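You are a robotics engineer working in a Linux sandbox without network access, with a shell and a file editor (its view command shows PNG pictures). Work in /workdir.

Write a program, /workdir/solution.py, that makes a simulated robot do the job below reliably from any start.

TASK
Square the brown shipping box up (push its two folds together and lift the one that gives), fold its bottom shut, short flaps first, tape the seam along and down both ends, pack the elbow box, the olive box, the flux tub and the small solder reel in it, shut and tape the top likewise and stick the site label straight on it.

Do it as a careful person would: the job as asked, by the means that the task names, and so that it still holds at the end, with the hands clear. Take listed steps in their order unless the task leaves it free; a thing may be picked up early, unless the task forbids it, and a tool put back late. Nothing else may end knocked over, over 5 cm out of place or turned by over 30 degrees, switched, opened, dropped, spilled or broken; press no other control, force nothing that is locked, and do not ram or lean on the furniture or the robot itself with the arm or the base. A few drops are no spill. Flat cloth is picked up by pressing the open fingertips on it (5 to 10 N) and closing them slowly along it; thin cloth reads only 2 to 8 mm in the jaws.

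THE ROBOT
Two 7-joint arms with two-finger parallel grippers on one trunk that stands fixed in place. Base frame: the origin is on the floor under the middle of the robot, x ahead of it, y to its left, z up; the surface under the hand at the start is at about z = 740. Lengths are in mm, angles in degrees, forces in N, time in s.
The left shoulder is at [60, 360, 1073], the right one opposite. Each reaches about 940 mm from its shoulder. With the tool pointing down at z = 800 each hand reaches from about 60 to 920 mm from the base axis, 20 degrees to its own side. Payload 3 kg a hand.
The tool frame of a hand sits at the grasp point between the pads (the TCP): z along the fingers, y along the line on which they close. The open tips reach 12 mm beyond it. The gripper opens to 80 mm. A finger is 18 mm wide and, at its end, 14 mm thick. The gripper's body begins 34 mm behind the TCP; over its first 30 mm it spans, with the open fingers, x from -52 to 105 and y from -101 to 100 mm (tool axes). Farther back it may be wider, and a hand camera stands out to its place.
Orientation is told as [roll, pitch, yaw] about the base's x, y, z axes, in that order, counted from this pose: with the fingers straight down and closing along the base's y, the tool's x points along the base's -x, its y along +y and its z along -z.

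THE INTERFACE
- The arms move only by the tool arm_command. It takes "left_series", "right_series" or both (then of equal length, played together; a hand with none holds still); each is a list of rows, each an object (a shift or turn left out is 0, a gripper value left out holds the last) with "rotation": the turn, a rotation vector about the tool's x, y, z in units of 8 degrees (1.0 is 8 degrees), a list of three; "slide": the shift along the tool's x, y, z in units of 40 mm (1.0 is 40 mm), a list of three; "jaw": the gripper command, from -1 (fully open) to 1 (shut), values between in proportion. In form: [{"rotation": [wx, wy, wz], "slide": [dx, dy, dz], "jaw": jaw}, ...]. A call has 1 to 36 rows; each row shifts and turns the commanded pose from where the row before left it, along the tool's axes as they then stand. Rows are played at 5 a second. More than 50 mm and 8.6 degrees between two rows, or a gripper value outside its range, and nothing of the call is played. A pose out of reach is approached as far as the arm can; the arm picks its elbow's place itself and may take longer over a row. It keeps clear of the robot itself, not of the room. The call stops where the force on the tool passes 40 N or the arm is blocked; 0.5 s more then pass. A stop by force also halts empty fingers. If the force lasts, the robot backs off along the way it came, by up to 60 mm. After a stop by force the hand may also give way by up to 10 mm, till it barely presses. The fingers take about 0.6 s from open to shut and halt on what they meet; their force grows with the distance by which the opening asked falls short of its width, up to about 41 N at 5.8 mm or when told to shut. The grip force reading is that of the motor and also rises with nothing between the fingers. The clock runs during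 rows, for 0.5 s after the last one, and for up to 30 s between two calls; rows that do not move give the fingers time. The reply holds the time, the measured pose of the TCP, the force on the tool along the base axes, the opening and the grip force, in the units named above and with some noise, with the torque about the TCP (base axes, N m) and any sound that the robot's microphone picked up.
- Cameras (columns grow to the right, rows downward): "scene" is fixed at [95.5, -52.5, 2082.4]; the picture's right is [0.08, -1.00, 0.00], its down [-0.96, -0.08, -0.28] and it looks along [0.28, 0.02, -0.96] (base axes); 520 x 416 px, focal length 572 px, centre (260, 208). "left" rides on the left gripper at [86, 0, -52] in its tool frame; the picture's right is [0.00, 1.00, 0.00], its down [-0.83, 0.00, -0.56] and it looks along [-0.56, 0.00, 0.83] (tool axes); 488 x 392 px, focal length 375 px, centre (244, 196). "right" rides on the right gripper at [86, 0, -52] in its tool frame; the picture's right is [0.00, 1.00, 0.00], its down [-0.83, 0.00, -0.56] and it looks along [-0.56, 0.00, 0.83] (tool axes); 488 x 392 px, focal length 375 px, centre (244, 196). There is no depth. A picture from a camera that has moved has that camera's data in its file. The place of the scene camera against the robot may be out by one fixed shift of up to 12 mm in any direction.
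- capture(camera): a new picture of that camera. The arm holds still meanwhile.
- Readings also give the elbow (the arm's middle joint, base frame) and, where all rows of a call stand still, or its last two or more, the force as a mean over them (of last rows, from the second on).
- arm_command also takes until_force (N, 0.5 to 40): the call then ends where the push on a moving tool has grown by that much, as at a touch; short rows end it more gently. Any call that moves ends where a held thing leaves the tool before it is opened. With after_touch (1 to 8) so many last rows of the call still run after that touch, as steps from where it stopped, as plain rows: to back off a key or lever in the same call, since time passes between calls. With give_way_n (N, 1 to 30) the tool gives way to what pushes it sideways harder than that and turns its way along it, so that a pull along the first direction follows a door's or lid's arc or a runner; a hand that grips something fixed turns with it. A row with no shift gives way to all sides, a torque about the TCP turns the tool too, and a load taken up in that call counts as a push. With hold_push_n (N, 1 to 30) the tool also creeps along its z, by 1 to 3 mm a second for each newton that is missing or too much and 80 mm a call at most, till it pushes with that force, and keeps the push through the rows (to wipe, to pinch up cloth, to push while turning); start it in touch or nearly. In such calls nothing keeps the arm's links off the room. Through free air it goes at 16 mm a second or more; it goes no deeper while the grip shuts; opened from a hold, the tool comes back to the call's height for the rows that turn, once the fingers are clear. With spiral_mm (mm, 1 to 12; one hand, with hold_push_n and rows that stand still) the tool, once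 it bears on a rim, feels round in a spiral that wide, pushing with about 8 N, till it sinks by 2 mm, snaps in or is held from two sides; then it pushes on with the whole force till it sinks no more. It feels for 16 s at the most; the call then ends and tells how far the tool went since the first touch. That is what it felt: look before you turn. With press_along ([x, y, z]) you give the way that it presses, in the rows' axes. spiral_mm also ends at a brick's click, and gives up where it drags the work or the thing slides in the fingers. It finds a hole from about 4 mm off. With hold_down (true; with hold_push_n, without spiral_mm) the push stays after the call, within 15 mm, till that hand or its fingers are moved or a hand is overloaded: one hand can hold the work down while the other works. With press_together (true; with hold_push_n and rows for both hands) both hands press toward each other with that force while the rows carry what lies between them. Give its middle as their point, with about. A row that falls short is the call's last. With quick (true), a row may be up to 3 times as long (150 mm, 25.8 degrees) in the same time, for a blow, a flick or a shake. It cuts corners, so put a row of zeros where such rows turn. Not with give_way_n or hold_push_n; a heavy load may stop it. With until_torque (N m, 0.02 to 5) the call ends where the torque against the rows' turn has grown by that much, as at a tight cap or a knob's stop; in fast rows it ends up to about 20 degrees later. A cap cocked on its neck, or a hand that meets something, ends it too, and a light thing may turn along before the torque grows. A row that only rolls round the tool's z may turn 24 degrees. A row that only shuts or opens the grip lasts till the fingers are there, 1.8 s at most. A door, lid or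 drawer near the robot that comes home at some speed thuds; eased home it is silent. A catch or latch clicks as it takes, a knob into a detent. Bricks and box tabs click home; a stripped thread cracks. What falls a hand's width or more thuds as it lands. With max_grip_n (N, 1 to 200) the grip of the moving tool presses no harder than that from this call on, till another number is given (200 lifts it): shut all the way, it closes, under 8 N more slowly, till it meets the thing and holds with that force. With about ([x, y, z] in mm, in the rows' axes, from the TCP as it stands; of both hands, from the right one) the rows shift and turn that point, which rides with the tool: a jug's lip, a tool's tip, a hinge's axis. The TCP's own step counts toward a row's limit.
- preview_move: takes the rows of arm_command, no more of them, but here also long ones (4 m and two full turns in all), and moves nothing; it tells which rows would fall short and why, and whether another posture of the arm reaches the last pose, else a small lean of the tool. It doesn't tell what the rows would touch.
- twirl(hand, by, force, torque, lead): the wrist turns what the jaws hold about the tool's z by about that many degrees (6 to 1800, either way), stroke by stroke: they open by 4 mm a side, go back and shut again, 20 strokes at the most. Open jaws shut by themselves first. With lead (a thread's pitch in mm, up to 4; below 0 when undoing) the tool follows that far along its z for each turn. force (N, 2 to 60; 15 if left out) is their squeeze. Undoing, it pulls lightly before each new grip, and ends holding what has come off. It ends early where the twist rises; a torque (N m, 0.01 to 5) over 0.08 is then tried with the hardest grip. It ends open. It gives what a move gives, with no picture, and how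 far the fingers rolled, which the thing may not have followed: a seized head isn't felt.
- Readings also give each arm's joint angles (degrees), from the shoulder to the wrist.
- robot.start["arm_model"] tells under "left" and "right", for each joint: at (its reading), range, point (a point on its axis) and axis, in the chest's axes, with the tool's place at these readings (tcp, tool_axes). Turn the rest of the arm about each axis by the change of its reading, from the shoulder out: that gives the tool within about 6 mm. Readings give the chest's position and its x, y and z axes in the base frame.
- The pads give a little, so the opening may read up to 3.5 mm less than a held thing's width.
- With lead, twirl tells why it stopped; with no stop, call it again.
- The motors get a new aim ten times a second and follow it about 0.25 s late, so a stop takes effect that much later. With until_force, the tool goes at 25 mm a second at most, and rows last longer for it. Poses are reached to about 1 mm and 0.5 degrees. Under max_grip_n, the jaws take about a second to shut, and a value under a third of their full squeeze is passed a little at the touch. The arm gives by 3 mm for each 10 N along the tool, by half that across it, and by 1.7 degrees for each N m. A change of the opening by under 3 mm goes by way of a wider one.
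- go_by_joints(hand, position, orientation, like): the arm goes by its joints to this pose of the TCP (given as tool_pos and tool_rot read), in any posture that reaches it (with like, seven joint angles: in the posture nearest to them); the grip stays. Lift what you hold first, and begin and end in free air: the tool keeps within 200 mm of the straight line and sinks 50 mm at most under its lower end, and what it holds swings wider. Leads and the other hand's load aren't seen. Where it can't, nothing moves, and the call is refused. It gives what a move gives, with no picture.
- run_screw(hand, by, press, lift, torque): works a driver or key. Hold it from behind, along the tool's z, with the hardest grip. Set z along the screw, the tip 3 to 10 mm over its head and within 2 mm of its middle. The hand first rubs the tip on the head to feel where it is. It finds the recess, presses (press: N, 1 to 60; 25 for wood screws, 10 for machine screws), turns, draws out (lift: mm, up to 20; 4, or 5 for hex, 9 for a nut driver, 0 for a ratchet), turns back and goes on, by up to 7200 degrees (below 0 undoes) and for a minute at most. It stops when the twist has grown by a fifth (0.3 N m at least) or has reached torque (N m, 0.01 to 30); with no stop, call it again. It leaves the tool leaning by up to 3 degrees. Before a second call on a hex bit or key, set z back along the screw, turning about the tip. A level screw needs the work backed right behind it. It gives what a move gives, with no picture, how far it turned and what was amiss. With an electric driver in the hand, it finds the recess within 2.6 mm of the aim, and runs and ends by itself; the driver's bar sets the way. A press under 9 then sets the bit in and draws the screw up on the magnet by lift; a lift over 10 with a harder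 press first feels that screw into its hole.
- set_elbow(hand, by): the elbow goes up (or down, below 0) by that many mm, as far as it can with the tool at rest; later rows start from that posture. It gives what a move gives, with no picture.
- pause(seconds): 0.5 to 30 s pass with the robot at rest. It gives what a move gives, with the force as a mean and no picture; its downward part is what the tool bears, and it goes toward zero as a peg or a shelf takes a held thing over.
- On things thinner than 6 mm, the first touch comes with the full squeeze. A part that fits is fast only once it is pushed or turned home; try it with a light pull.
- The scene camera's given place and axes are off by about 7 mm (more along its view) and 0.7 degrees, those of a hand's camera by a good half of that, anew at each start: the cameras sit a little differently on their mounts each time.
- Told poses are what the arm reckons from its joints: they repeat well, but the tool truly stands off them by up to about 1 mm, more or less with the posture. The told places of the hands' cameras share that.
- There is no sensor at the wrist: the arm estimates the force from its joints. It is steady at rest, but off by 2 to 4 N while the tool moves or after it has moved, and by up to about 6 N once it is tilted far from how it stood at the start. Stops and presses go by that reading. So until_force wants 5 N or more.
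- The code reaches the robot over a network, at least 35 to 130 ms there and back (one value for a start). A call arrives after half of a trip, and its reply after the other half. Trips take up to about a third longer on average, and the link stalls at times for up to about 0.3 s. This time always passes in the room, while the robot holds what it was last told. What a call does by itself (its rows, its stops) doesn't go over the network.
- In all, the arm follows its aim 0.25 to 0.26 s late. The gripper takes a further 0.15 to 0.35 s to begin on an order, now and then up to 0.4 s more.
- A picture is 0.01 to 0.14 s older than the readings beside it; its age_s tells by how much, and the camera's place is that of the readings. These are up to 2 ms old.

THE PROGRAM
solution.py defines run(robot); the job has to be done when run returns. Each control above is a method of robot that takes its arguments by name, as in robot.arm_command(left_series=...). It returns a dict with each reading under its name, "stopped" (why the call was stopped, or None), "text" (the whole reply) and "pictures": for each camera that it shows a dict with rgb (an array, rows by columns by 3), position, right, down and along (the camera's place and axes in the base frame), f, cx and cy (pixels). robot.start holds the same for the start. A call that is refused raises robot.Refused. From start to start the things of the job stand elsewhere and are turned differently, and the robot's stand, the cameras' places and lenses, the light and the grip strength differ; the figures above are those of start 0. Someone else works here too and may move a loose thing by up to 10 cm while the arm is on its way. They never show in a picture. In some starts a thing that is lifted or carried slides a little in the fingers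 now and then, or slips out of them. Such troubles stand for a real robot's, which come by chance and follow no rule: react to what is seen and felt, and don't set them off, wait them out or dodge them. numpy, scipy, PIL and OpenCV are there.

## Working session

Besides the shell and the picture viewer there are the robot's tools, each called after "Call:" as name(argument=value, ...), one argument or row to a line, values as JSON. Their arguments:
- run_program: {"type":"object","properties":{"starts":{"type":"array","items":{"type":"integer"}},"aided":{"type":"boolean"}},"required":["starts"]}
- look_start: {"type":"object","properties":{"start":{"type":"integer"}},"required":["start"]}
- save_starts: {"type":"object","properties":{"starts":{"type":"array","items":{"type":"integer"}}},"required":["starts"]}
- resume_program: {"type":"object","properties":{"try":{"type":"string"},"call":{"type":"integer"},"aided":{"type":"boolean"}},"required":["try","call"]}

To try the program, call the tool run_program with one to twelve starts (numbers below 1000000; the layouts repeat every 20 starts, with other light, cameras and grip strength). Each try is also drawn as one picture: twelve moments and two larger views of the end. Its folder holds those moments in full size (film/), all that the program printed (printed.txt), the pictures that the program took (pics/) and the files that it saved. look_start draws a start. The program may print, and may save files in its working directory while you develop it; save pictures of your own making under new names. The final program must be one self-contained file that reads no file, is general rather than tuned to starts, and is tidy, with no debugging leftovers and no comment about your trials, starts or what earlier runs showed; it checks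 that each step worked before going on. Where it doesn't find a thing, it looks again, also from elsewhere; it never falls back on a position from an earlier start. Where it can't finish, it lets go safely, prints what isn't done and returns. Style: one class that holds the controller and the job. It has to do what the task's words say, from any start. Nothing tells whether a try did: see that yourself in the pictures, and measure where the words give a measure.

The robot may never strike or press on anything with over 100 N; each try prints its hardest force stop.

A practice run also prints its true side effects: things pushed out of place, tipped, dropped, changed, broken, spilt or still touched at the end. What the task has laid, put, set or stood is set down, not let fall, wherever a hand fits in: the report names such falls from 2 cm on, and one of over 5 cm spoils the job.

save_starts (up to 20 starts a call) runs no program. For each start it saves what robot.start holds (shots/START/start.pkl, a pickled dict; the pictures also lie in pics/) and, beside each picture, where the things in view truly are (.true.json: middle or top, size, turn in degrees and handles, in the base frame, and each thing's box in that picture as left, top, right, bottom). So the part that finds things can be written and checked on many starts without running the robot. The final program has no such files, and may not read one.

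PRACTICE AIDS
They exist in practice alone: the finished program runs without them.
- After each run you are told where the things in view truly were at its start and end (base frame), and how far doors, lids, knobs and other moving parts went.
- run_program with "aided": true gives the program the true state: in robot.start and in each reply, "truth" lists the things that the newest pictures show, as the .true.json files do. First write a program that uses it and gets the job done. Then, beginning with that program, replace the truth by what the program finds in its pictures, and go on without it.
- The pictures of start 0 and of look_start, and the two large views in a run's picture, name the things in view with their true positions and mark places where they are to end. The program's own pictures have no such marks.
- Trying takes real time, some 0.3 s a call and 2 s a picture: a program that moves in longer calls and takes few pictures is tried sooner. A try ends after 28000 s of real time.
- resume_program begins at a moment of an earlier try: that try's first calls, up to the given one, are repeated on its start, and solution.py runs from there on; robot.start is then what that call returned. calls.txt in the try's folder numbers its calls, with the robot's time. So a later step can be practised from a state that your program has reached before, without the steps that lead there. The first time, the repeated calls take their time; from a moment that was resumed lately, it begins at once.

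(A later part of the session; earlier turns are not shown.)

```bash
mkdir -p /workdir/dev && cd /workdir && cat > dev/base.py <<'EOF'
import numpy as np, cv2, math
from scipy.spatial.transform import Rotation as Rot
R0 = np.diag([-1.0, 1.0, -1.0])
def A(*v): return np.array(v, float)
def unit(v):
    v = np.asarray(v, float); return v / np.linalg.norm(v)
def rpy(r=0, p=0, y=0):
    return Rot.from_euler('xyz', [r, p, y], degrees=True).as_matrix() @ R0
def to_rpy(R):
    return Rot.from_matrix(R @ R0).as_euler('xyz', degrees=True)
def rot(axis, deg):
    return Rot.from_rotvec(unit(axis) * math.radians(deg)).as_matrix()
def frame(z, x):
    z = unit(z); x = unit(np.asarray(x, float) - np.dot(x, z) * z)
    return np.column_stack([x, np.cross(z, x), z])
class Ctl:
    def __init__(s, robot):
        s.r = robot; s.last = robot.start; s.truth = {}
        s.note(robot.start)
    def note(s, rep):
        s.last = rep
        for t in rep.get('truth', []) or []:
            s.truth[t['name']] = t
        return rep
    def pose(s, h):
        return np.array(s.last[h + '_tool_pos'], float), rpy(*s.last[h + '_tool_rot'])
    def rows(s, p0, R0_, p1, R1, n):
        rv = Rot.from_matrix(R0_.T @ R1).as_rotvec()
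        out = []; R = R0_; p = p0
        for i in range(1, n + 1):
            Rn = R0_ @ Rot.from_rotvec(rv * i / n).as_matrix(); pn = p0 + (p1 - p0) * i / n
            out.append({'slide': list(R.T @ (pn - p) / 40), 'rotation': list(np.degrees(rv / n) / 8)})
            R, p = Rn, pn
        return out
    def move(s, h, p, R=None, step=45, turn=8, jaw=None, **kw):
        p0, Ra = s.pose(h); p = np.array(p, float); R = Ra if R is None else R
        n = max(1, math.ceil(np.linalg.norm(p - p0) / step), math.ceil(math.degrees(Rot.from_matrix(Ra.T @ R).magnitude()) / turn))
        rows = s.rows(p0, Ra, p, R, n)
        if jaw is not None: rows[0]['jaw'] = jaw
        for i in range(0, n, 36):
            rep = s.note(s.r.arm_command(**{h + '_series': rows[i:i + 36]}, **kw))
            if rep['stopped']: break
        q, Rq = s.pose(h)
        print(h, 'to', np.round(p), 'err', np.round(q - p, 1), round(math.degrees(Rot.from_matrix(Rq.T @ R).magnitude()), 1), 'F', rep[h + '_ft_force'], rep['stopped'])
        return rep
    def cap(s, c):
        rep = s.r.capture(camera=c); s.note(rep)
        return rep['pictures'][c]
    def look(s, h, at, d, dist, up=None):
        """put camera so that it looks at `at` along d; the picture's down towards `up`"""
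        d = unit(d); up = A(0, 0, 1) if up is None else up
        dn = unit(up - np.dot(up, d) * d)
        C = np.column_stack([np.cross(dn, d), dn, d])
        T = np.column_stack([A(0, 1, 0), unit([-0.8267, 0, -0.5627]), unit([-0.5627, 0, 0.8267])])
        R = C @ T.T
        s.move(h, np.array(at) - d * dist - R @ A(86, 0, -52), R)
        return s.cap(h)
EOF
cat > dev/e1.py <<'EOF'
def run(robot):
    c = Ctl(robot)
    print(robot.start.keys())
    c.move('left', [450, 400, 1100], rpy(0, 0, 0))
    print(c.last['text']); print(c.last.keys(), c.last['pictures'].keys())
    # leaflet of start 9 at (815,-170,873)
    d = unit([1, 0, -0.55])
    c.look('right', [790, -170, 873], d, 420)
    for y, z in [(-60, 930), (-170, 930), (-280, 930), (-280, 830), (-170, 830), (-60, 830)]:
        c.look('right', [790 + (z - 873) * 0.36, y, z], d, 210)
    c.move('right', [450, -200, 1050], rpy(0, 0, 0))
    c.cap('scene')
    for d in ([0.3, 0, -1], [0.3, -0.6, -1], [0.8, -0.3, -0.6]):
        c.look('right', [470, -500, 769], d, 330)
    c.look('right', [445, -125, 745], [0.1, 0, -1], 450)
    c.move('right', [450, -400, 1050], rpy(0, 0, 0))
    for d in ([0.3, 0, -1], [1, 0, -0.5], [0.6, -0.8, -0.5]):
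        c.look('left', [600, 140, 800], d, 230)
    c.look('left', [405, 177, 760], [0.2, 0, -1], 300)
    print(c.truth)
EOF
cat > mk.sh <<'EOF'
#!/bin/bash
cd /workdir; cat "$@" > solution.py
EOF
chmod +x mk.sh; ./mk.sh dev/base.py dev/e1.py
```

```text
(no output)
```

Call:
run_program(
  starts=[9],
  aided=true,
)

```text
start 9: the program crashed; ended at 3 s after 3 calls; force stops 0; side effects: none; picture: runs/002_start9/film.png
truly, at the start (base frame, mm): brown shipping box middle [445.0, -85.0, 742.0], turned -90.0 degrees; elbow box middle [450.0, 225.0, 764.0], turned -90.0 degrees; brown shipping box inside top [400.0, -85.0, 828.0], turned -90.0 degrees; olive box middle [360.0, 128.0, 760.0], turned -90.0 degrees; flux tub middle [450.0, 125.0, 764.0], turned -90.0 degrees; small solder reel middle [360.0, 230.0, 759.0], turned -90.0 degrees; site label middle [589.0, 140.0, 815.0], turned -90.0 degrees; brown shipping box front top flap middle [539.0, -85.0, 742.0], turned to 0.0 degrees (shut 90.0, open 0.0); brown shipping box back top flap middle [539.0, -255.0, 752.0], turned to 0.0 degrees (shut 90.0, open 0.0); brown shipping box left top flap middle [535.0, -50.0, 749.0], turned to 0.0 degrees (shut 90.0, open 0.0); shipping box leaflet middle [815.0, -170.0, 873.0], turned -90.0 degrees; brown shipping box back wall middle [445.0, -255.0, 752.0], turned to 178.0 degrees (shut 90.0, open 0.0); brown shipping box left wall middle [445.0, -50.0, 749.0], turned to 2.0 degrees (shut 90.0, open 0.0); brown shipping box front bottom flap middle [351.0, -85.0, 742.0], turned to 0.0 degrees (shut 90.0, open 0.0); brown shipping box left bottom flap middle [355.0, -50.0, 749.0], turned to 0.0 degrees (shut 90.0, open 0.0); brown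 shipping box back bottom flap middle [351.0, -255.0, 752.0], turned to 0.0 degrees (shut 90.0, open 0.0)
truly, at the end (base frame, mm): brown shipping box middle [445.0, -85.0, 742.0], turned -90.0 degrees; elbow box middle [450.0, 225.0, 764.0], turned -90.0 degrees; brown shipping box inside top [400.0, -85.0, 828.0], turned -90.0 degrees; olive box middle [360.0, 128.0, 760.0], turned -90.0 degrees; flux tub middle [450.0, 125.0, 764.0], turned -90.0 degrees; small solder reel middle [360.0, 230.0, 759.0], turned -90.0 degrees; site label middle [589.0, 140.0, 815.0], turned -90.0 degrees; brown shipping box back top flap middle [539.0, -255.0, 752.0], turned to 0.0 degrees (shut 90.0, open 0.0); brown shipping box back wall middle [445.0, -255.0, 752.0], turned to 178.0 degrees (shut 90.0, open 0.0); brown shipping box front top flap middle [539.0, -85.0, 742.0], turned to 0.0 degrees (shut 90.0, open 0.0); brown shipping box left top flap middle [535.0, -50.0, 749.0], turned to 0.0 degrees (shut 90.0, open 0.0); brown shipping box left wall middle [445.0, -50.0, 749.0], turned to 2.0 degrees (shut 90.0, open 0.0); brown shipping box back bottom flap middle [351.0, -255.0, 752.0], turned to 0.0 degrees (shut 90.0, open 0.0); shipping box leaflet middle [815.0, -170.0, 873.0], turned -90.0 degrees; brown shipping box front bottom flap middle [351.0, -85.0, 742.0], turned to 0.0 degrees (shut 90.0, open 0.0); brown shipping box left bottom flap middle [355.0, -50.0, 749.0], turned to 0.0 degrees (shut 90.0, open 0.0)
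truly, parts that move: brown shipping box front top flap turns from 90 (shut) to 0 (open) degrees: 0 at the start, 0 to 0 on the way, 0 at the end; brown shipping box back top flap turns from 90 (shut) to 0 (open) degrees: 0 at the start, 0 to 0 on the way, 0 at the end; brown shipping box left top flap turns from 90 (shut) to 0 (open) degrees: 0 at the start, 0 to 0 on the way, 0 at the end; brown shipping box back wall turns from 90 (shut) to 0 (open) degrees: 178 at the start, 178 to 178 on the way, 178 at the end; brown shipping box left wall turns from 90 (shut) to 0 (open) degrees: 2 at the start, 2 to 2 on the way, 2 at the end; brown shipping box front bottom flap turns from 90 (shut) to 0 (open) degrees: 0 at the start, 0 to 0 on the way, 0 at the end; brown shipping box left bottom flap turns from 90 (shut) to 0 (open) degrees: 0 at the start, 0 to 0 on the way, 0 at the end; brown shipping box back bottom flap turns from 90 (shut) to 0 (open) degrees: 0 at the start, 0 to 0 on the way, 0 at the end
elbow', 'right_tool_pos', 'right_tool_rot', 'right_ft_force', 'right_wrist_torque', 'right_finger_gap', 'right_finger_force', 'right_joint angles', 'right_elbow', 'chest position', 'chest axes', 'truth', 'pictures', 'arm_model'])
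left to [ 450.  400. 1100.] err [0.4 0.2 0.3] 0.1 F [0.9, 1.1, -0.5] None
t: 1.5
left_tool_pos: [450.4, 400.2, 1100.3]
left_tool_rot: [0.0, -0.1, 0.0]
left_ft_force: [0.9, 1.1, -0.5]
left_wrist_torque: [0.11, 0.23, 0.06]
left_finger_gap: 79.9
left_finger_force: 0.0
left_joint angles: [-3.8, -28.7, -1.9, 143.0, -1.0, 65.6, -5.0]
left_elbow: [-19.9, 357.1, 1389.9]
right_tool_pos: [582.0, -153.0, 1014.8]
right_tool_rot: [0.0, 0.0, 0.0]
right_ft_force: [0.7, 0.5, 0.1]
right_wrist_torque: [0.05, 0.02, -0.06]
right_finger_gap: 79.9
right_finger_force: 0.1
right_joint angles: [16.1, 5.8, 5.6, 119.9, -0.7, 54.3, 22.1]
right_elbow: [167.1, -321.0, 1378.7]
left joints allow a turn about the tool's z of: [260.0, -180.0]
chest position: [-0.2, 0.2, 1073.0]
chest axes: [[1.0, 0.0002, 0.0002], [-0.0002, 1.0, 0.0], [-0.0002, 0.0, 1.0]]
dict_keys(['stopped', 'text', 't', 'left_tool_pos', 'left_tool_rot', 'left_ft_force', 'left_wrist_torque', 'left_finger_gap', 'left_finger_force', 'left_joint angles', 'left_elbow', 'right_tool_pos', 'right_tool_rot', 'right_ft_force', 'right_wrist_torque', 'right_finger_gap', 'right_finger_force', 'right_joint angles', 'right_elbow', "left joints allow a turn about the tool's z of", 'chest position', 'chest axes', 'truth', 'pictures']) dict_keys([])
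right to [ 522. -170. 1068.] err [ 0.7  0.  -0.6] 0.2 F [1.5, -0.4, -1.3] None
Traceback (most recent call last):
  File "solution.py", line 67, in run
    c.look('right', [790 + (z - 873) * 0.36, y, z], d, 210)
    ~~~~~~^^^^^^^^^^^^^^^^^^^^^^^^^^^^^^^^^^^^^^^^^^^^^^^^^
  File "solution.py", line 56, in look
    s.move(h, np.array(at) - d * dist - R @ A(86, 0, -52), R)
    ~~~~~~^^^^^^^^^^^^^^^^^^^^^^^^^^^^^^^^^^^^^^^^^^^^^^^^^^^
  File "solution.py", line 36, in move
    p0, Ra = s.pose(h); p = np.array(p, float); R = Ra if R is None else R
             ~~~~~~^^^
  File "solution.py", line 26, in pose
    return np.array(s.last[h + '_tool_pos'], float), rpy(*s.last[h + '_tool_rot'])
                    ~~~~~~^^^^^^^^^^^^^^^^^
KeyError: 'right_tool_pos'
```

Call:
run_program(
  starts=[9],
  aided=true,
)

```text
start 9: the program ran to its end; ended at 33 s after 34 calls; force stops 0; side effects: none; picture: runs/003_start9/film.png
truly, at the start (base frame, mm): brown shipping box middle [445.0, -85.0, 742.0], turned -90.0 degrees; elbow box middle [450.0, 225.0, 764.0], turned -90.0 degrees; brown shipping box inside top [400.0, -85.0, 828.0], turned -90.0 degrees; olive box middle [360.0, 128.0, 760.0], turned -90.0 degrees; flux tub middle [450.0, 125.0, 764.0], turned -90.0 degrees; small solder reel middle [360.0, 230.0, 759.0], turned -90.0 degrees; site label middle [589.0, 140.0, 815.0], turned -90.0 degrees; brown shipping box front top flap middle [539.0, -85.0, 742.0], turned to 0.0 degrees (shut 90.0, open 0.0); brown shipping box back top flap middle [539.0, -255.0, 752.0], turned to 0.0 degrees (shut 90.0, open 0.0); brown shipping box left top flap middle [535.0, -50.0, 749.0], turned to 0.0 degrees (shut 90.0, open 0.0); shipping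 box leaflet middle [815.0, -170.0, 873.0], turned -90.0 degrees; brown shipping box back wall middle [445.0, -255.0, 752.0], turned to 178.0 degrees (shut 90.0, open 0.0); brown shipping box left wall middle [445.0, -50.0, 749.0], turned to 2.0 degrees (shut 90.0, open 0.0); brown shipping box front bottom flap middle [351.0, -85.0, 742.0], turned to 0.0 degrees (shut 90.0, open 0.0); brown shipping box left bottom flap middle [355.0, -50.0, 749.0], turned to 0.0 degrees (shut 90.0, open 0.0); brown shipping box back bottom flap middle [351.0, -255.0, 752.0], turned to 0.0 degrees (shut 90.0, open 0.0)
truly, at the end (base frame, mm): brown shipping box middle [445.0, -85.0, 742.0], turned -90.0 degrees; elbow box middle [450.0, 225.0, 764.0], turned -90.0 degrees; brown shipping box inside top [400.0, -85.0, 828.0], turned -90.0 degrees; olive box middle [360.0, 128.0, 760.0], turned -90.0 degrees; flux tub middle [450.0, 125.0, 764.0], turned -90.0 degrees; small solder reel middle [360.0, 230.0, 759.0], turned -90.0 degrees; site label middle [589.0, 140.0, 815.0], turned -90.0 degrees; label feeder middle [615.0, 140.0, 777.0], turned -90.0 degrees; order tray middle [405.0, 180.0, 746.0], turned -90.0 degrees; red tape gun middle [465.0, -489.0, 769.0], turned 0.0 degrees; brown shipping box left top flap middle [535.0, -50.0, 749.0], turned to 0.0 degrees (shut 90.0, open 0.0); brown shipping box left wall middle [445.0, -50.0, 749.0], turned to 2.0 degrees (shut 90.0, open 0.0); brown shipping box right wall middle [445.0, -290.0, 745.0], turned to 2.0 degrees (shut 90.0, open 0.0); brown shipping box back wall middle [445.0, -255.0, 752.0], turned to 178.0 degrees (shut 90.0, open 0.0); brown shipping box right top flap middle [535.0, -290.0, 745.0], turned to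 -0.0 degrees (shut 90.0, open 0.0); brown shipping box back top flap middle [539.0, -255.0, 752.0], turned to 0.0 degrees (shut 90.0, open 0.0)
truly, parts that move: brown shipping box front top flap turns from 90 (shut) to 0 (open) degrees: 0 at the start, 0 to 0 on the way, 0 at the end; brown shipping box back top flap turns from 90 (shut) to 0 (open) degrees: 0 at the start, 0 to 0 on the way, 0 at the end; brown shipping box left top flap turns from 90 (shut) to 0 (open) degrees: 0 at the start, 0 to 0 on the way, 0 at the end; brown shipping box back wall turns from 90 (shut) to 0 (open) degrees: 178 at the start, 178 to 178 on the way, 178 at the end; brown shipping box left wall turns from 90 (shut) to 0 (open) degrees: 2 at the start, 2 to 2 on the way, 2 at the end; brown shipping box front bottom flap turns from 90 (shut) to 0 (open) degrees: 0 at the start, 0 to 0 on the way, 0 at the end; brown shipping box left bottom flap turns from 90 (shut) to 0 (open) degrees: 0 at the start, 0 to 0 on the way, 0 at the end; brown shipping box back bottom flap turns from 90 (shut) to 0 (open) degrees: 0 at the start, 0 to 0 on the way, 0 at the end
left to [ 450.  400. 1100.] err [ 0.8  0.5 -0.7] 0.1 F [1.2, -0.1, 0.1] None
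right to [ 522. -170. 1068.] err [-0.5 -0.3  0.2] 0.5 F [1.2, -0.2, -0.4] None
right to [ 727.  -60. 1024.] err [-0.9  0.6 -1.1] 0.5 F [0.1, -0.2, 0.6] None
right to [ 727. -170. 1024.] err [-0.   0.8 -0.2] 0.4 F [0.5, -0.1, -0.1] None
right to [ 727. -280. 1024.] err [ 0.3  0.  -0.6] 0.4 F [0.4, -0.2, -0.2] None
right to [ 691. -280.  924.] err [-0.3  0.1  0.7] 0.4 F [1.2, -0.3, 0.6] None
right to [ 691. -170.  924.] err [ 1.2 -0.5  0.8] 0.4 F [0.7, -1.5, -0.4] None
right to [691. -60. 924.] err [-0.2 -0.7 -1. ] 0.4 F [1.2, -0.7, 0.3] None
right to [ 450. -200. 1050.] err [ 0.3 -0.6 -0.7] 1.1 F [1.7, 0.9, 0.7] None
right to [ 442. -500. 1010.] err [-2.1 -1.5  0.6] 0.6 F [0.8, 1.2, 1.2] None
right to [ 426. -412.  990.] err [0.  0.5 0.5] 0.5 F [0.9, -1.2, 0.4] None
right to [ 310. -440.  940.] err [43.8 10.8 18. ] 17.7 F [1.0, 0.4, 1.2] None
right to [ 451. -125. 1106.] err [ 0.9 -0.5  1.9] 0.2 F [0.5, 0.1, 1.5] None
right to [ 450. -400. 1050.] err [-0.1 -0.2 -1.2] 0.5 F [0.9, 1.6, 0.1] None
left to [600. 140. 945.] err [0.8 1.1 1.2] 0.2 F [-0.5, 0.2, 0.9] None
left to [495. 140. 899.] err [-0.6 -0.8 -0.5] 0.4 F [-2.4, 2.7, -2.1] None
left to [537. 224. 899.] err [ 0.2  0.5 -0.4] 0.2 F [-2.8, 0.7, 0.6] None
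left to [405. 177. 973.] err [103.8  36.9 -59. ] 57.8 F [-2.7, 0.9, -1.1] None
```

```bash
cd /workdir; ls runs/003_start9/pics | grep png | tr '\n' ' '; cat > mont.py <<'EOF'
import sys
from PIL import Image
# mont.py out cols scale files...
out, cols, sc = sys.argv[1], int(sys.argv[2]), float(sys.argv[3]); fs = sys.argv[4:]
ims = [Image.open(f).convert('RGB') for f in fs]
w = int(max(i.width for i in ims) * sc); h = int(max(i.height for i in ims) * sc)
W = Image.new('RGB', (w * cols, h * ((len(ims) + cols - 1) // cols)))
import os
for k, i in enumerate(ims):
    i = i.resize((int(i.width * sc), int(i.height * sc)), Image.LANCZOS)
    if os.environ.get('ROT'): i = i.rotate(180)
    W.paste(i, (k % cols * w, k // cols * h))
W.save(out)
EOF
P=runs/003_start9/pics; F=($(ls $P/*right.png)); ROT=1 python3 mont.py v/a.png 3 1 ${F[@]:2:3} ${F[7]} ${F[6]} ${F[5]}
```

```text
000_left.png 000_right.png 000_scene.png 003_right.png 005_right.png 008_right.png 010_right.png 012_right.png 014_right.png 016_right.png 019_scene.png 021_right.png 023_right.png 026_right.png 028_right.png 032_left.png 034_left.png 036_left.png 039_left.png 
```

View /workdir/v/a.png

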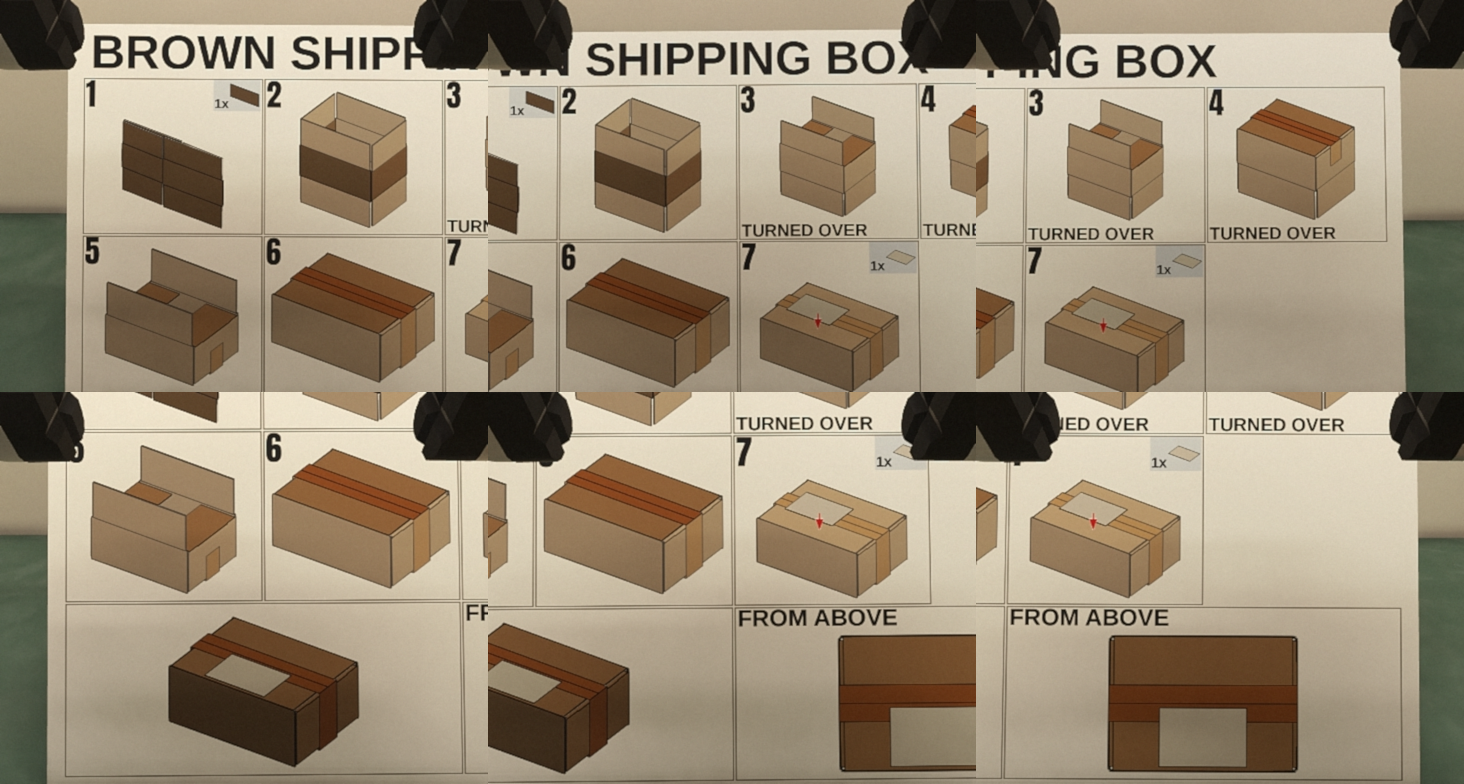

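```bash
cd /workdir; P=runs/003_start9/pics; ROT=1 python3 mont.py v/a.png 3 1 $P/021_right.png $P/023_right.png $P/026_right.png $P/028_right.png $P/034_left.png $P/036_left.png; python3 -c "
import json
for t in json.load(open('shots/9/pics/000_scene.true.json'))['things']:
    if 'brown' in t['name']: t.pop('box',0); print(t)
for t in json.load(open('shots/3/pics/000_scene.true.json'))['things']:
    if 'gun' in t['name']: print(t)
"
```

```text
{'name': 'brown shipping box', 'centre': [445.0, -85.0, 742.0], 'size': [240.0, 101.0, 4.0], 'yaw': -90.0, 'tilt': 0, 'foot_top_z': [740.0, 743.0]}
{'name': 'brown shipping box inside', 'top': [400.0, -85.0, 828.0], 'size': [228.0, 158.0], 'yaw': -90.0}
{'name': 'brown shipping box front top flap', 'centre': [539.0, -85.0, 742.0], 'handles': [[574.0, -85.0, 742.0]], 'moves': 'turns', 'axis': [0.0, -1.0, 0.0], 'pivot': [496.0, -85.0, 742.0], 'now': 0.0, 'shut_open': [90.0, 0.0]}
{'name': 'brown shipping box back top flap', 'centre': [539.0, -255.0, 752.0], 'handles': [[574.0, -255.0, 752.0]], 'moves': 'turns', 'axis': [0.0, 1.0, 0.0], 'pivot': [496.0, -255.0, 752.0], 'now': 0.0, 'shut_open': [90.0, 0.0]}
{'name': 'brown shipping box left top flap', 'centre': [535.0, -50.0, 749.0], 'handles': [[570.0, -50.0, 749.0]], 'moves': 'turns', 'axis': [0.0, 1.0, -0.03], 'pivot': [492.0, -50.0, 749.0], 'now': 0.0, 'shut_open': [90.0, 0.0]}
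{'name': 'brown shipping box back wall', 'centre': [445.0, -255.0, 752.0], 'moves': 'turns', 'axis': [-1.0, 0.0, 0.0], 'pivot': [445.0, -375.0, 750.0], 'now': 178.0, 'shut_open': [90.0, 0.0]}
{'name': 'brown shipping box left wall', 'centre': [445.0, -50.0, 749.0], 'moves': 'turns', 'axis': [-1.0, 0.0, 0.0], 'pivot': [445.0, -135.0, 750.0], 'now': 2.0, 'shut_open': [90.0, 0.0]}
{'name': 'brown shipping box front bottom flap', 'centre': [351.0, -85.0, 742.0], 'handles': [[316.0, -46.0, 742.0]], 'moves': 'turns', 'axis': [0.0, 1.0, 0.0], 'pivot': [394.0, -85.0, 742.0], 'now': 0.0, 'shut_open': [90.0, 0.0]}
{'name': 'brown shipping box left bottom flap', 'centre': [355.0, -50.0, 749.0], 'handles': [[320.0, -77.0, 750.0]], 'moves': 'turns', 'axis': [0.0, -1.0, 0.03], 'pivot': [398.0, -50.0, 749.0], 'now': 0.0, 'shut_open': [90.0, 0.0]}
{'name': 'brown shipping box back bottom flap', 'centre': [351.0, -255.0, 752.0], 'handles': [[317.0, -294.0, 752.0]], 'moves': 'turns', 'axis': [0.0, -1.0, 0.0], 'pivot': [394.0, -255.0, 752.0], 'now': 0.0, 'shut_open': [90.0, 0.0]}
{'name': 'red tape gun', 'centre': [533.0, -552.0, 769.0], 'size': [307.0, 125.0, 58.0], 'yaw': -18.0, 'tilt': 0, 'foot_top_z': [740.0, 798.0], 'handles': [[439.0, -539.0, 769.0]], 'box': [340, 123, 404, 165]}
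```

View /workdir/v/a.png

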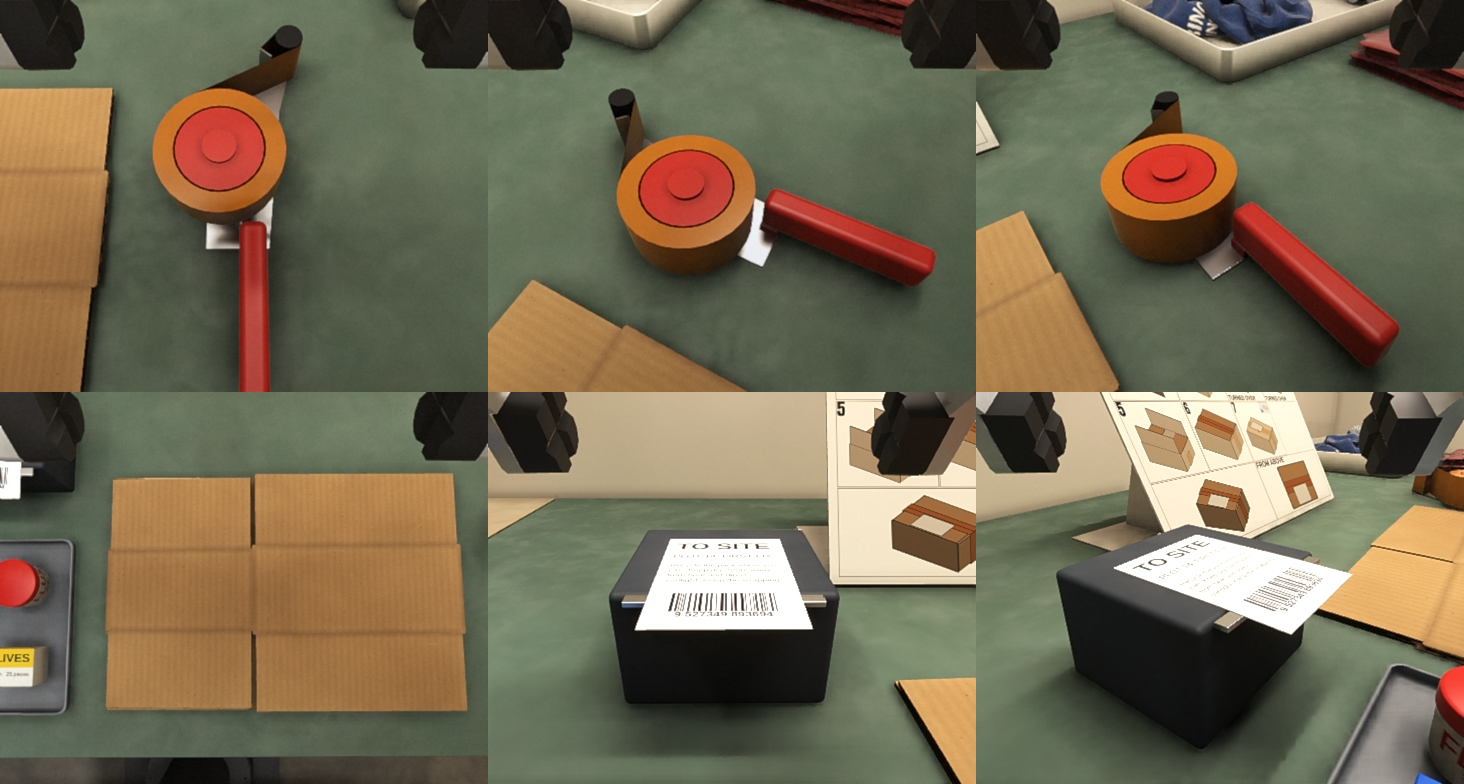

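```bash
cd /workdir && cat > dev/e1.py <<'EOF'
def run(robot):
    c = Ctl(robot)
    nose = A(605, -535, 769)
    c.move('right', [560, -450, 1000], rpy(0, 0, 0))
    c.look('right', nose, [0.0, 0, -1], 200, up=A(1,0,0))
    c.look('right', nose + A(-60, 30, 0), [0.0, 0, -1], 330, up=A(1,0,0))
    c.look('right', nose, [0.3, -0.7, -0.8], 190)
    c.move('right', [560, -500, 950], rpy(0, 0, 0))
    c.look('right', nose, [0.3, 0.7, -0.7], 190)
    c.look('right', nose, [0.0, 0.7, -0.45], 190)
    c.move('right', [600, -560, 950], rpy(0, 0, 120))
    c.look('right', nose, [-0.5, 0.5, -0.7], 190)
    c.move('right', [560, -500, 1000], rpy(0, 0, 0))
    c.move('right', [560, -200, 1000], rpy(0, 0, 0))
    c.look('left', [540, -200, 1040], [0, -1, 0], 400)
    c.move('right', [560, -200, 1000], rpy(0, 0, 90))
    c.cap('left')
    c.move('right', [560, -200, 1000], rpy(0, 0, 90), jaw=1)
    c.note(robot.pause(seconds=1))
    c.cap('left')
    print(c.last['text'])
EOF
./mk.sh dev/base.py dev/e1.py
```

```text
(no output)
```

Call:
run_program(
  starts=[9],
)

```text
start 9: the program ran to its end; ended at 36 s after 24 calls; force stops 0; side effects: none; picture: runs/004_start9/film.png
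truly, at the start (base frame, mm): brown shipping box middle [445.0, -85.0, 742.0], turned -90.0 degrees; elbow box middle [450.0, 225.0, 764.0], turned -90.0 degrees; brown shipping box inside top [400.0, -85.0, 828.0], turned -90.0 degrees; olive box middle [360.0, 128.0, 760.0], turned -90.0 degrees; flux tub middle [450.0, 125.0, 764.0], turned -90.0 degrees; small solder reel middle [360.0, 230.0, 759.0], turned -90.0 degrees; site label middle [589.0, 140.0, 815.0], turned -90.0 degrees; brown shipping box front top flap middle [539.0, -85.0, 742.0], turned to 0.0 degrees (shut 90.0, open 0.0); brown shipping box back top flap middle [539.0, -255.0, 752.0], turned to 0.0 degrees (shut 90.0, open 0.0); brown shipping box left top flap middle [535.0, -50.0, 749.0], turned to 0.0 degrees (shut 90.0, open 0.0); shipping box leaflet middle [815.0, -170.0, 873.0], turned -90.0 degrees; brown shipping box back wall middle [445.0, -255.0, 752.0], turned to 178.0 degrees (shut 90.0, open 0.0); brown shipping box left wall middle [445.0, -50.0, 749.0], turned to 2.0 degrees (shut 90.0, open 0.0); brown shipping box front bottom flap middle [351.0, -85.0, 742.0], turned to 0.0 degrees (shut 90.0, open 0.0); brown shipping box left bottom flap middle [355.0, -50.0, 749.0], turned to 0.0 degrees (shut 90.0, open 0.0); brown shipping box back bottom flap middle [351.0, -255.0, 752.0], turned to 0.0 degrees (shut 90.0, open 0.0)
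truly, at the end (base frame, mm): brown shipping box middle [445.0, -85.0, 742.0], turned -90.0 degrees; elbow box middle [450.0, 225.0, 764.0], turned -90.0 degrees; brown shipping box inside top [400.0, -85.0, 828.0], turned -90.0 degrees; olive box middle [360.0, 128.0, 760.0], turned -90.0 degrees; flux tub middle [450.0, 125.0, 764.0], turned -90.0 degrees; small solder reel middle [360.0, 230.0, 759.0], turned -90.0 degrees; site label middle [589.0, 140.0, 815.0], turned -90.0 degrees; brown shipping box back top flap middle [539.0, -255.0, 752.0], turned to 0.0 degrees (shut 90.0, open 0.0); brown shipping box back wall middle [445.0, -255.0, 752.0], turned to 178.0 degrees (shut 90.0, open 0.0); brown shipping box front top flap middle [539.0, -85.0, 742.0], turned to 0.0 degrees (shut 90.0, open 0.0); brown shipping box left top flap middle [535.0, -50.0, 749.0], turned to 0.0 degrees (shut 90.0, open 0.0); shipping box leaflet middle [815.0, -170.0, 873.0], turned -90.0 degrees; brown shipping box left wall middle [445.0, -50.0, 749.0], turned to 2.0 degrees (shut 90.0, open 0.0); label feeder middle [615.0, 140.0, 777.0], turned -90.0 degrees; brown shipping box back bottom flap middle [351.0, -255.0, 752.0], turned to 0.0 degrees (shut 90.0, open 0.0); brown shipping box front bottom flap middle [351.0, -85.0, 742.0], turned to 0.0 degrees (shut 90.0, open 0.0)
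truly, parts that move: brown shipping box front top flap turns from 90 (shut) to 0 (open) degrees: 0 at the start, 0 to 0 on the way, 0 at the end; brown shipping box back top flap turns from 90 (shut) to 0 (open) degrees: 0 at the start, 0 to 0 on the way, 0 at the end; brown shipping box left top flap turns from 90 (shut) to 0 (open) degrees: 0 at the start, 0 to 0 on the way, 0 at the end; brown shipping box back wall turns from 90 (shut) to 0 (open) degrees: 178 at the start, 178 to 178 on the way, 178 at the end; brown shipping box left wall turns from 90 (shut) to 0 (open) degrees: 2 at the start, 2 to 2 on the way, 2 at the end; brown shipping box front bottom flap turns from 90 (shut) to 0 (open) degrees: 0 at the start, 0 to 0 on the way, 0 at the end; brown shipping box left bottom flap turns from 90 (shut) to 0 (open) degrees: 0 at the start, 0 to 0 on the way, 0 at the end; brown shipping box back bottom flap turns from 90 (shut) to 0 (open) degrees: 0 at the start, 0 to 0 on the way, 0 at the end
right to [ 560. -450. 1000.] err [0.3 1.3 0.1] 0.0 F [-0.1, -0.3, 0.5] None
right to [ 647. -535.  878.] err [-1.2 -1.4  0.3] 0.2 F [1.1, -0.2, 2.7] None
right to [ 587. -505. 1008.] err [ 0.6 -0.1 -0.3] 0.4 F [0.7, 0.5, 0.6] None
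right to [ 590. -500.  869.] err [0.1 0.5 0.8] 0.4 F [0.5, 0.3, 0.2] None
right to [ 560. -500.  950.] err [-0.2  0.3  0.1] 0.4 F [1.0, -1.0, -0.2] None
right to [ 588. -576.  867.] err [-0.4  0.4 -0.8] 0.4 F [0.2, 0.4, 0.8] None
right to [ 605. -595.  858.] err [ 0.7  1.  -0.7] 0.5 F [0.1, 0.1, 1.3] None
right to [ 600. -560.  950.] err [ 0.  -1.4 -0.2] 0.4 F [0.6, 0.6, -0.2] None
right to [ 634. -564.  868.] err [-0.5  0.6  0.6] 0.2 F [1.0, 0.6, 2.1] None
right to [ 560. -500. 1000.] err [ 0.9 -0.4 -0.2] 0.2 F [1.7, -0.7, -0.5] None
right to [ 560. -200. 1000.] err [ 0.8 -0.6 -0.3] 0.4 F [0.8, 0.3, 0.6] None
left to [ 540.  109. 1082.] err [-0.2 -0.5  0.7] 0.3 F [-4.0, 0.4, 0.6] None
right to [ 560. -200. 1000.] err [-0.4  0.3  0.5] 0.3 F [1.9, -0.5, 0.1] None
right to [ 560. -200. 1000.] err [ 0.4  0.9 -0.8] 0.5 F [0.4, -0.6, 1.4] None
taken
```

```bash
cd /workdir; P=runs/004_start9/pics; F=($(ls $P/*right.png)); ROT=1 python3 mont.py v/a.png 3 1.2 ${F[@]:1:6};  F=($(ls $P/*left.png)); ROT=1 python3 mont.py v/b.png 3 1.1 ${F[@]:1:3}; ls $P | grep png | tr '\n' ' '
```

```text
000_left.png 000_right.png 000_scene.png 004_right.png 006_right.png 008_right.png 012_right.png 014_right.png 018_right.png 024_left.png 026_left.png 030_left.png 
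```

View /workdir/v/a.png

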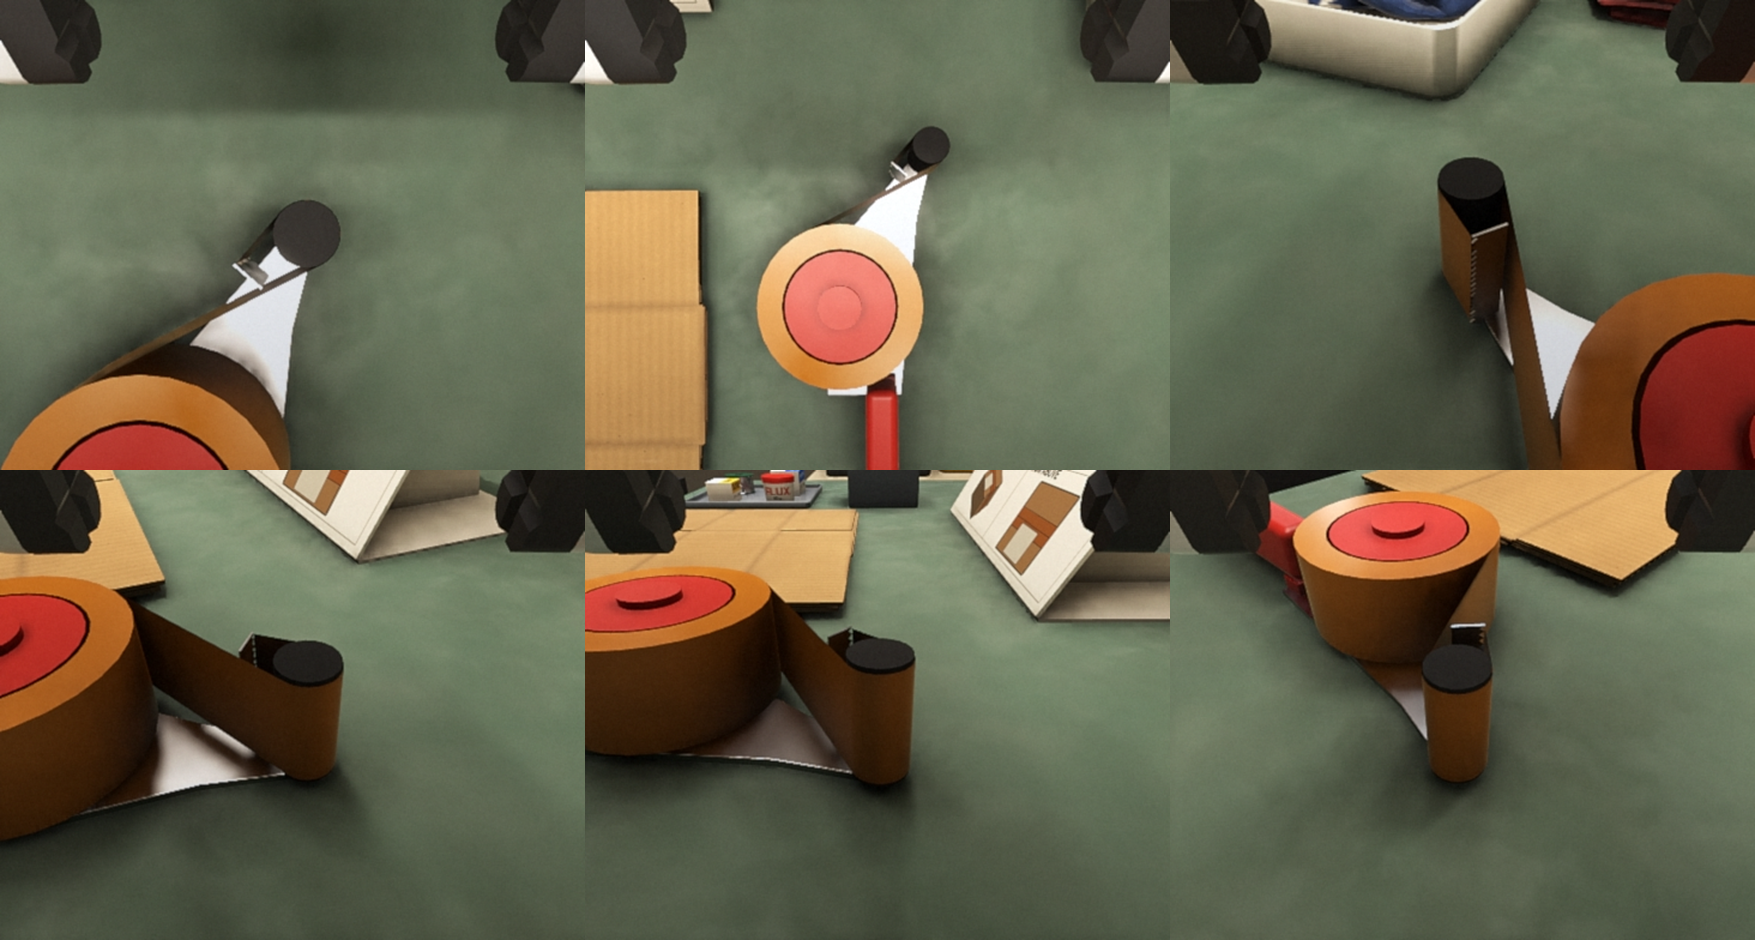

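View /workdir/v/b.png

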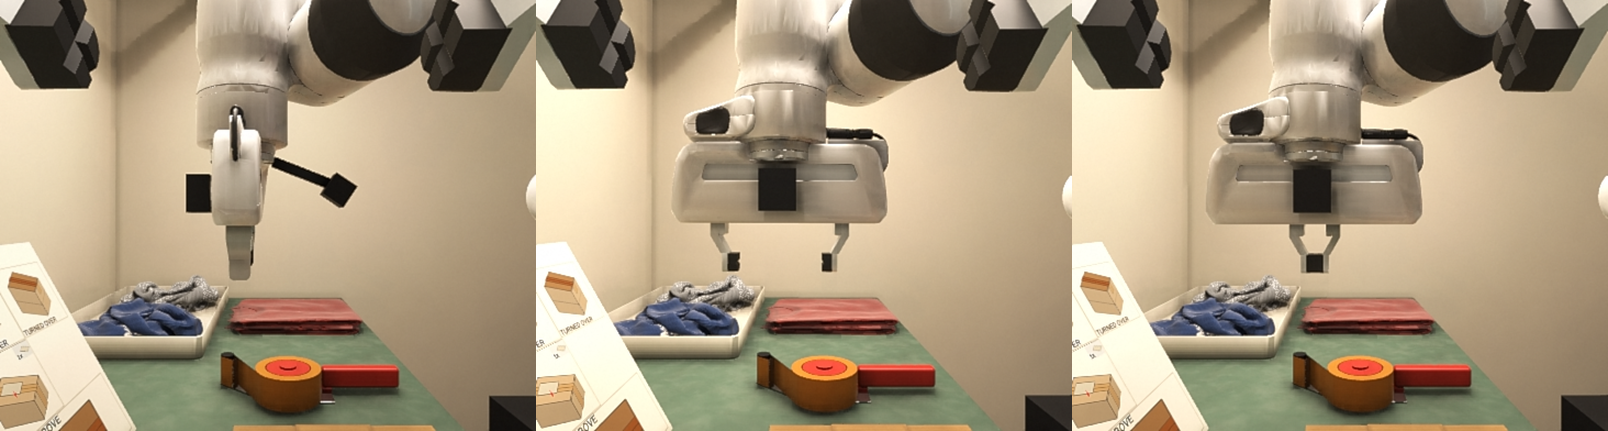

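```bash
cd /workdir && cat > dev/base.py <<'EOF'
import numpy as np, cv2, math
from scipy.spatial.transform import Rotation as Rot
np.set_printoptions(suppress=True, precision=1, linewidth=200)
R0 = np.diag([-1.0, 1.0, -1.0])
UP = np.array([0, 0, 1.0])
def A(*v): return np.array(v, float)
def unit(v):
    v = np.asarray(v, float); return v / np.linalg.norm(v)
def rpy(r=0, p=0, y=0):
    return Rot.from_euler('xyz', [r, p, y], degrees=True).as_matrix() @ R0
def to_rpy(R):
    return Rot.from_matrix(R @ R0).as_euler('xyz', degrees=True)
def rot(axis, deg):
    return Rot.from_rotvec(unit(axis) * math.radians(deg)).as_matrix()
def frame(z, x):
    z = unit(z); x = unit(np.asarray(x, float) - np.dot(x, z) * z)
    return np.column_stack([x, np.cross(z, x), z])
def ang(Ra, Rb): return math.degrees(Rot.from_matrix(Ra.T @ Rb).magnitude())
def sind(a): return math.sin(math.radians(a))
def cosd(a): return math.cos(math.radians(a))
def jaw_of(gap): return float(np.clip(1 - gap / 40, -1, 1))
class Ctl:
    def __init__(s, robot):
        s.r = robot; s.last = {}; s.truth = {}; s.quiet = False
        s.note(robot.start)
    def note(s, rep):
        s.last = {**s.last, **rep}
        for t in rep.get('truth', []) or []:
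            s.truth[t['name'].replace('brown shipping ', '')] = t
        return rep
    def pose(s, h):
        return np.array(s.last[h + '_tool_pos'], float), rpy(*s.last[h + '_tool_rot'])
    def F(s, h): return np.array(s.last[h + '_ft_force'])
    def path(s, left=None, right=None, step=45, turn=8, gap=None, tag='', **kw):
        ways = {h: w for h, w in (('left', left), ('right', right)) if w is not None}
        cur = {h: s.pose(h) for h in ways}; rows = {h: [] for h in ways}
        for k in range(len(next(iter(ways.values())))):
            n = 1
            for h in ways:
                p, R = ways[h][k][:2]
                n = max(n, math.ceil(np.linalg.norm(p - cur[h][0]) / step), math.ceil(ang(cur[h][1], R) / turn))
            for h in ways:
                (p0, Ra), (p1, Rb) = cur[h], ways[h][k][:2]
                rv = Rot.from_matrix(Ra.T @ Rb).as_rotvec()
                for i in range(n):
                    R = Ra @ Rot.from_rotvec(rv * i / n).as_matrix()
                    rows[h].append({'slide': [float(x) for x in R.T @ (p1 - p0) / n / 40], 'rotation': [float(x) for x in np.degrees(rv / n) / 8]})
                cur[h] = (np.array(p1, float), Rb)
        if gap is not None:
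            for h in ways: rows[h][0]['jaw'] = jaw_of(gap)
        N = len(rows[h])
        for i in range(0, N, 36):
            rep = s.note(s.r.arm_command(**{h + '_series': rows[h][i:i + 36] for h in ways}, **kw))
            if rep['stopped']: break
        for h in ways:
            q, Rq = s.pose(h); e = q - cur[h][0]
            if tag or np.linalg.norm(e) > 4 or ang(Rq, cur[h][1]) > 2 or rep['stopped']:
                print(tag, h[0], q, 'err', e, round(ang(Rq, cur[h][1]), 1), 'F', s.F(h), 'gap', rep[h + '_finger_gap'], rep['stopped'] or '')
        return rep
    def move(s, h, p, R=None, **kw):
        return s.path(**{h: [(np.array(p, float), s.pose(h)[1] if R is None else R)]}, **kw)
    def grip(s, h, gap, **kw):
        return s.note(s.r.arm_command(**{h + '_series': [{'jaw': jaw_of(gap)}]}, **kw))
    def wait(s, t): return s.note(s.r.pause(seconds=t))
    def cap(s, c):
        rep = s.r.capture(camera=c); s.note(rep)
        return rep['pictures'][c]
    def look(s, h, at, d, dist, up=None):
        d = unit(d); up = A(0, 0, 1) if up is None else up
        dn = unit(up - np.dot(up, d) * d)
        C = np.column_stack([np.cross(dn, d), dn, d])
        T = np.column_stack([A(0, 1, 0), unit([-0.8267, 0, -0.5627]), unit([-0.5627, 0, 0.8267])])
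        R = C @ T.T
        s.move(h, np.array(at) - d * dist - R @ A(86, 0, -52), R)
        return s.cap(h)
    def state(s, cams=('scene',), tag=''):
        s.truth = {k: v for k, v in s.truth.items() if 'box ' not in k}
        for c in cams: s.cap(c)
        sh = lambda k: ''.join(w[0] for w in k.split()[1:])
        print(tag, 't', s.last['t'], ' '.join(f"{sh(k)}={v['now']:.0f}" for k, v in sorted(s.truth.items()) if 'now' in v), s.truth.get('box inside', {}).get('top'), s.truth.get('box inside', {}).get('yaw'), 'tilt', s.truth.get('box', {}).get('tilt'))
EOF
cat > dev/e1.py <<'EOF'
def run(robot):
    c = Ctl(robot)
    O = A(445, 35, 740); u = A(0, -1, 0); v = A(1, 0, 0)
    RL = frame(u * sind(22) - UP * cosd(22), -u); RR = frame(-UP, u)
    c.path(left=[(O - u * 40 + UP * 200, RL)], right=[(O + u * 450 + UP * 200, RR)], gap=50)
    c.path(left=[(O - u * 35 + UP * 25, RL)], right=[(O + u * 440 + UP * 25, RR)])
    c.move('right', O + u * 440, until_force=6, tag='table')
    zr = c.pose('right')[0][2]
    for i in range(3):
        c.note(robot.arm_command(right_series=[{}])); print(c.pose('right')[0], c.F('right'))
    c.move('right', O + u * 440 + UP * 14, tag='up')
    c.move('left', O - u * 35 + UP * 16.5, tag='l')
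    c.move('left', O - u * 14 + UP * 16.5, step=10, tag='l')
    c.move('right', O + u * 400 + UP * 14, until_force=8, tag='push')
    c.state(('left', 'right'))
    p = c.pose('right')[0]
    piv = p - u * 170 * cosd(2) - UP * 170 * sind(2)
    for a0, a1 in [(2, 8), (8, 16), (16, 30), (30, 45), (45, 60)]:
        c.path(right=[(piv + 170 * (u * cosd(a) + UP * sind(a)), RR) for a in np.linspace(a0, a1, 5)[1:]], tag=f'a{a1}')
        print('   L', c.pose('left')[0], c.F('left'))
        c.state()
    c.cap('left'); c.cap('right')
    for k in range(4):
        c.move('right', c.pose('right')[0] + u * 15 - UP * 8, step=5, tag='back'); c.state()
    c.wait(5); c.state()
EOF
./mk.sh dev/base.py dev/e1.py
```

```text
(no output)
```

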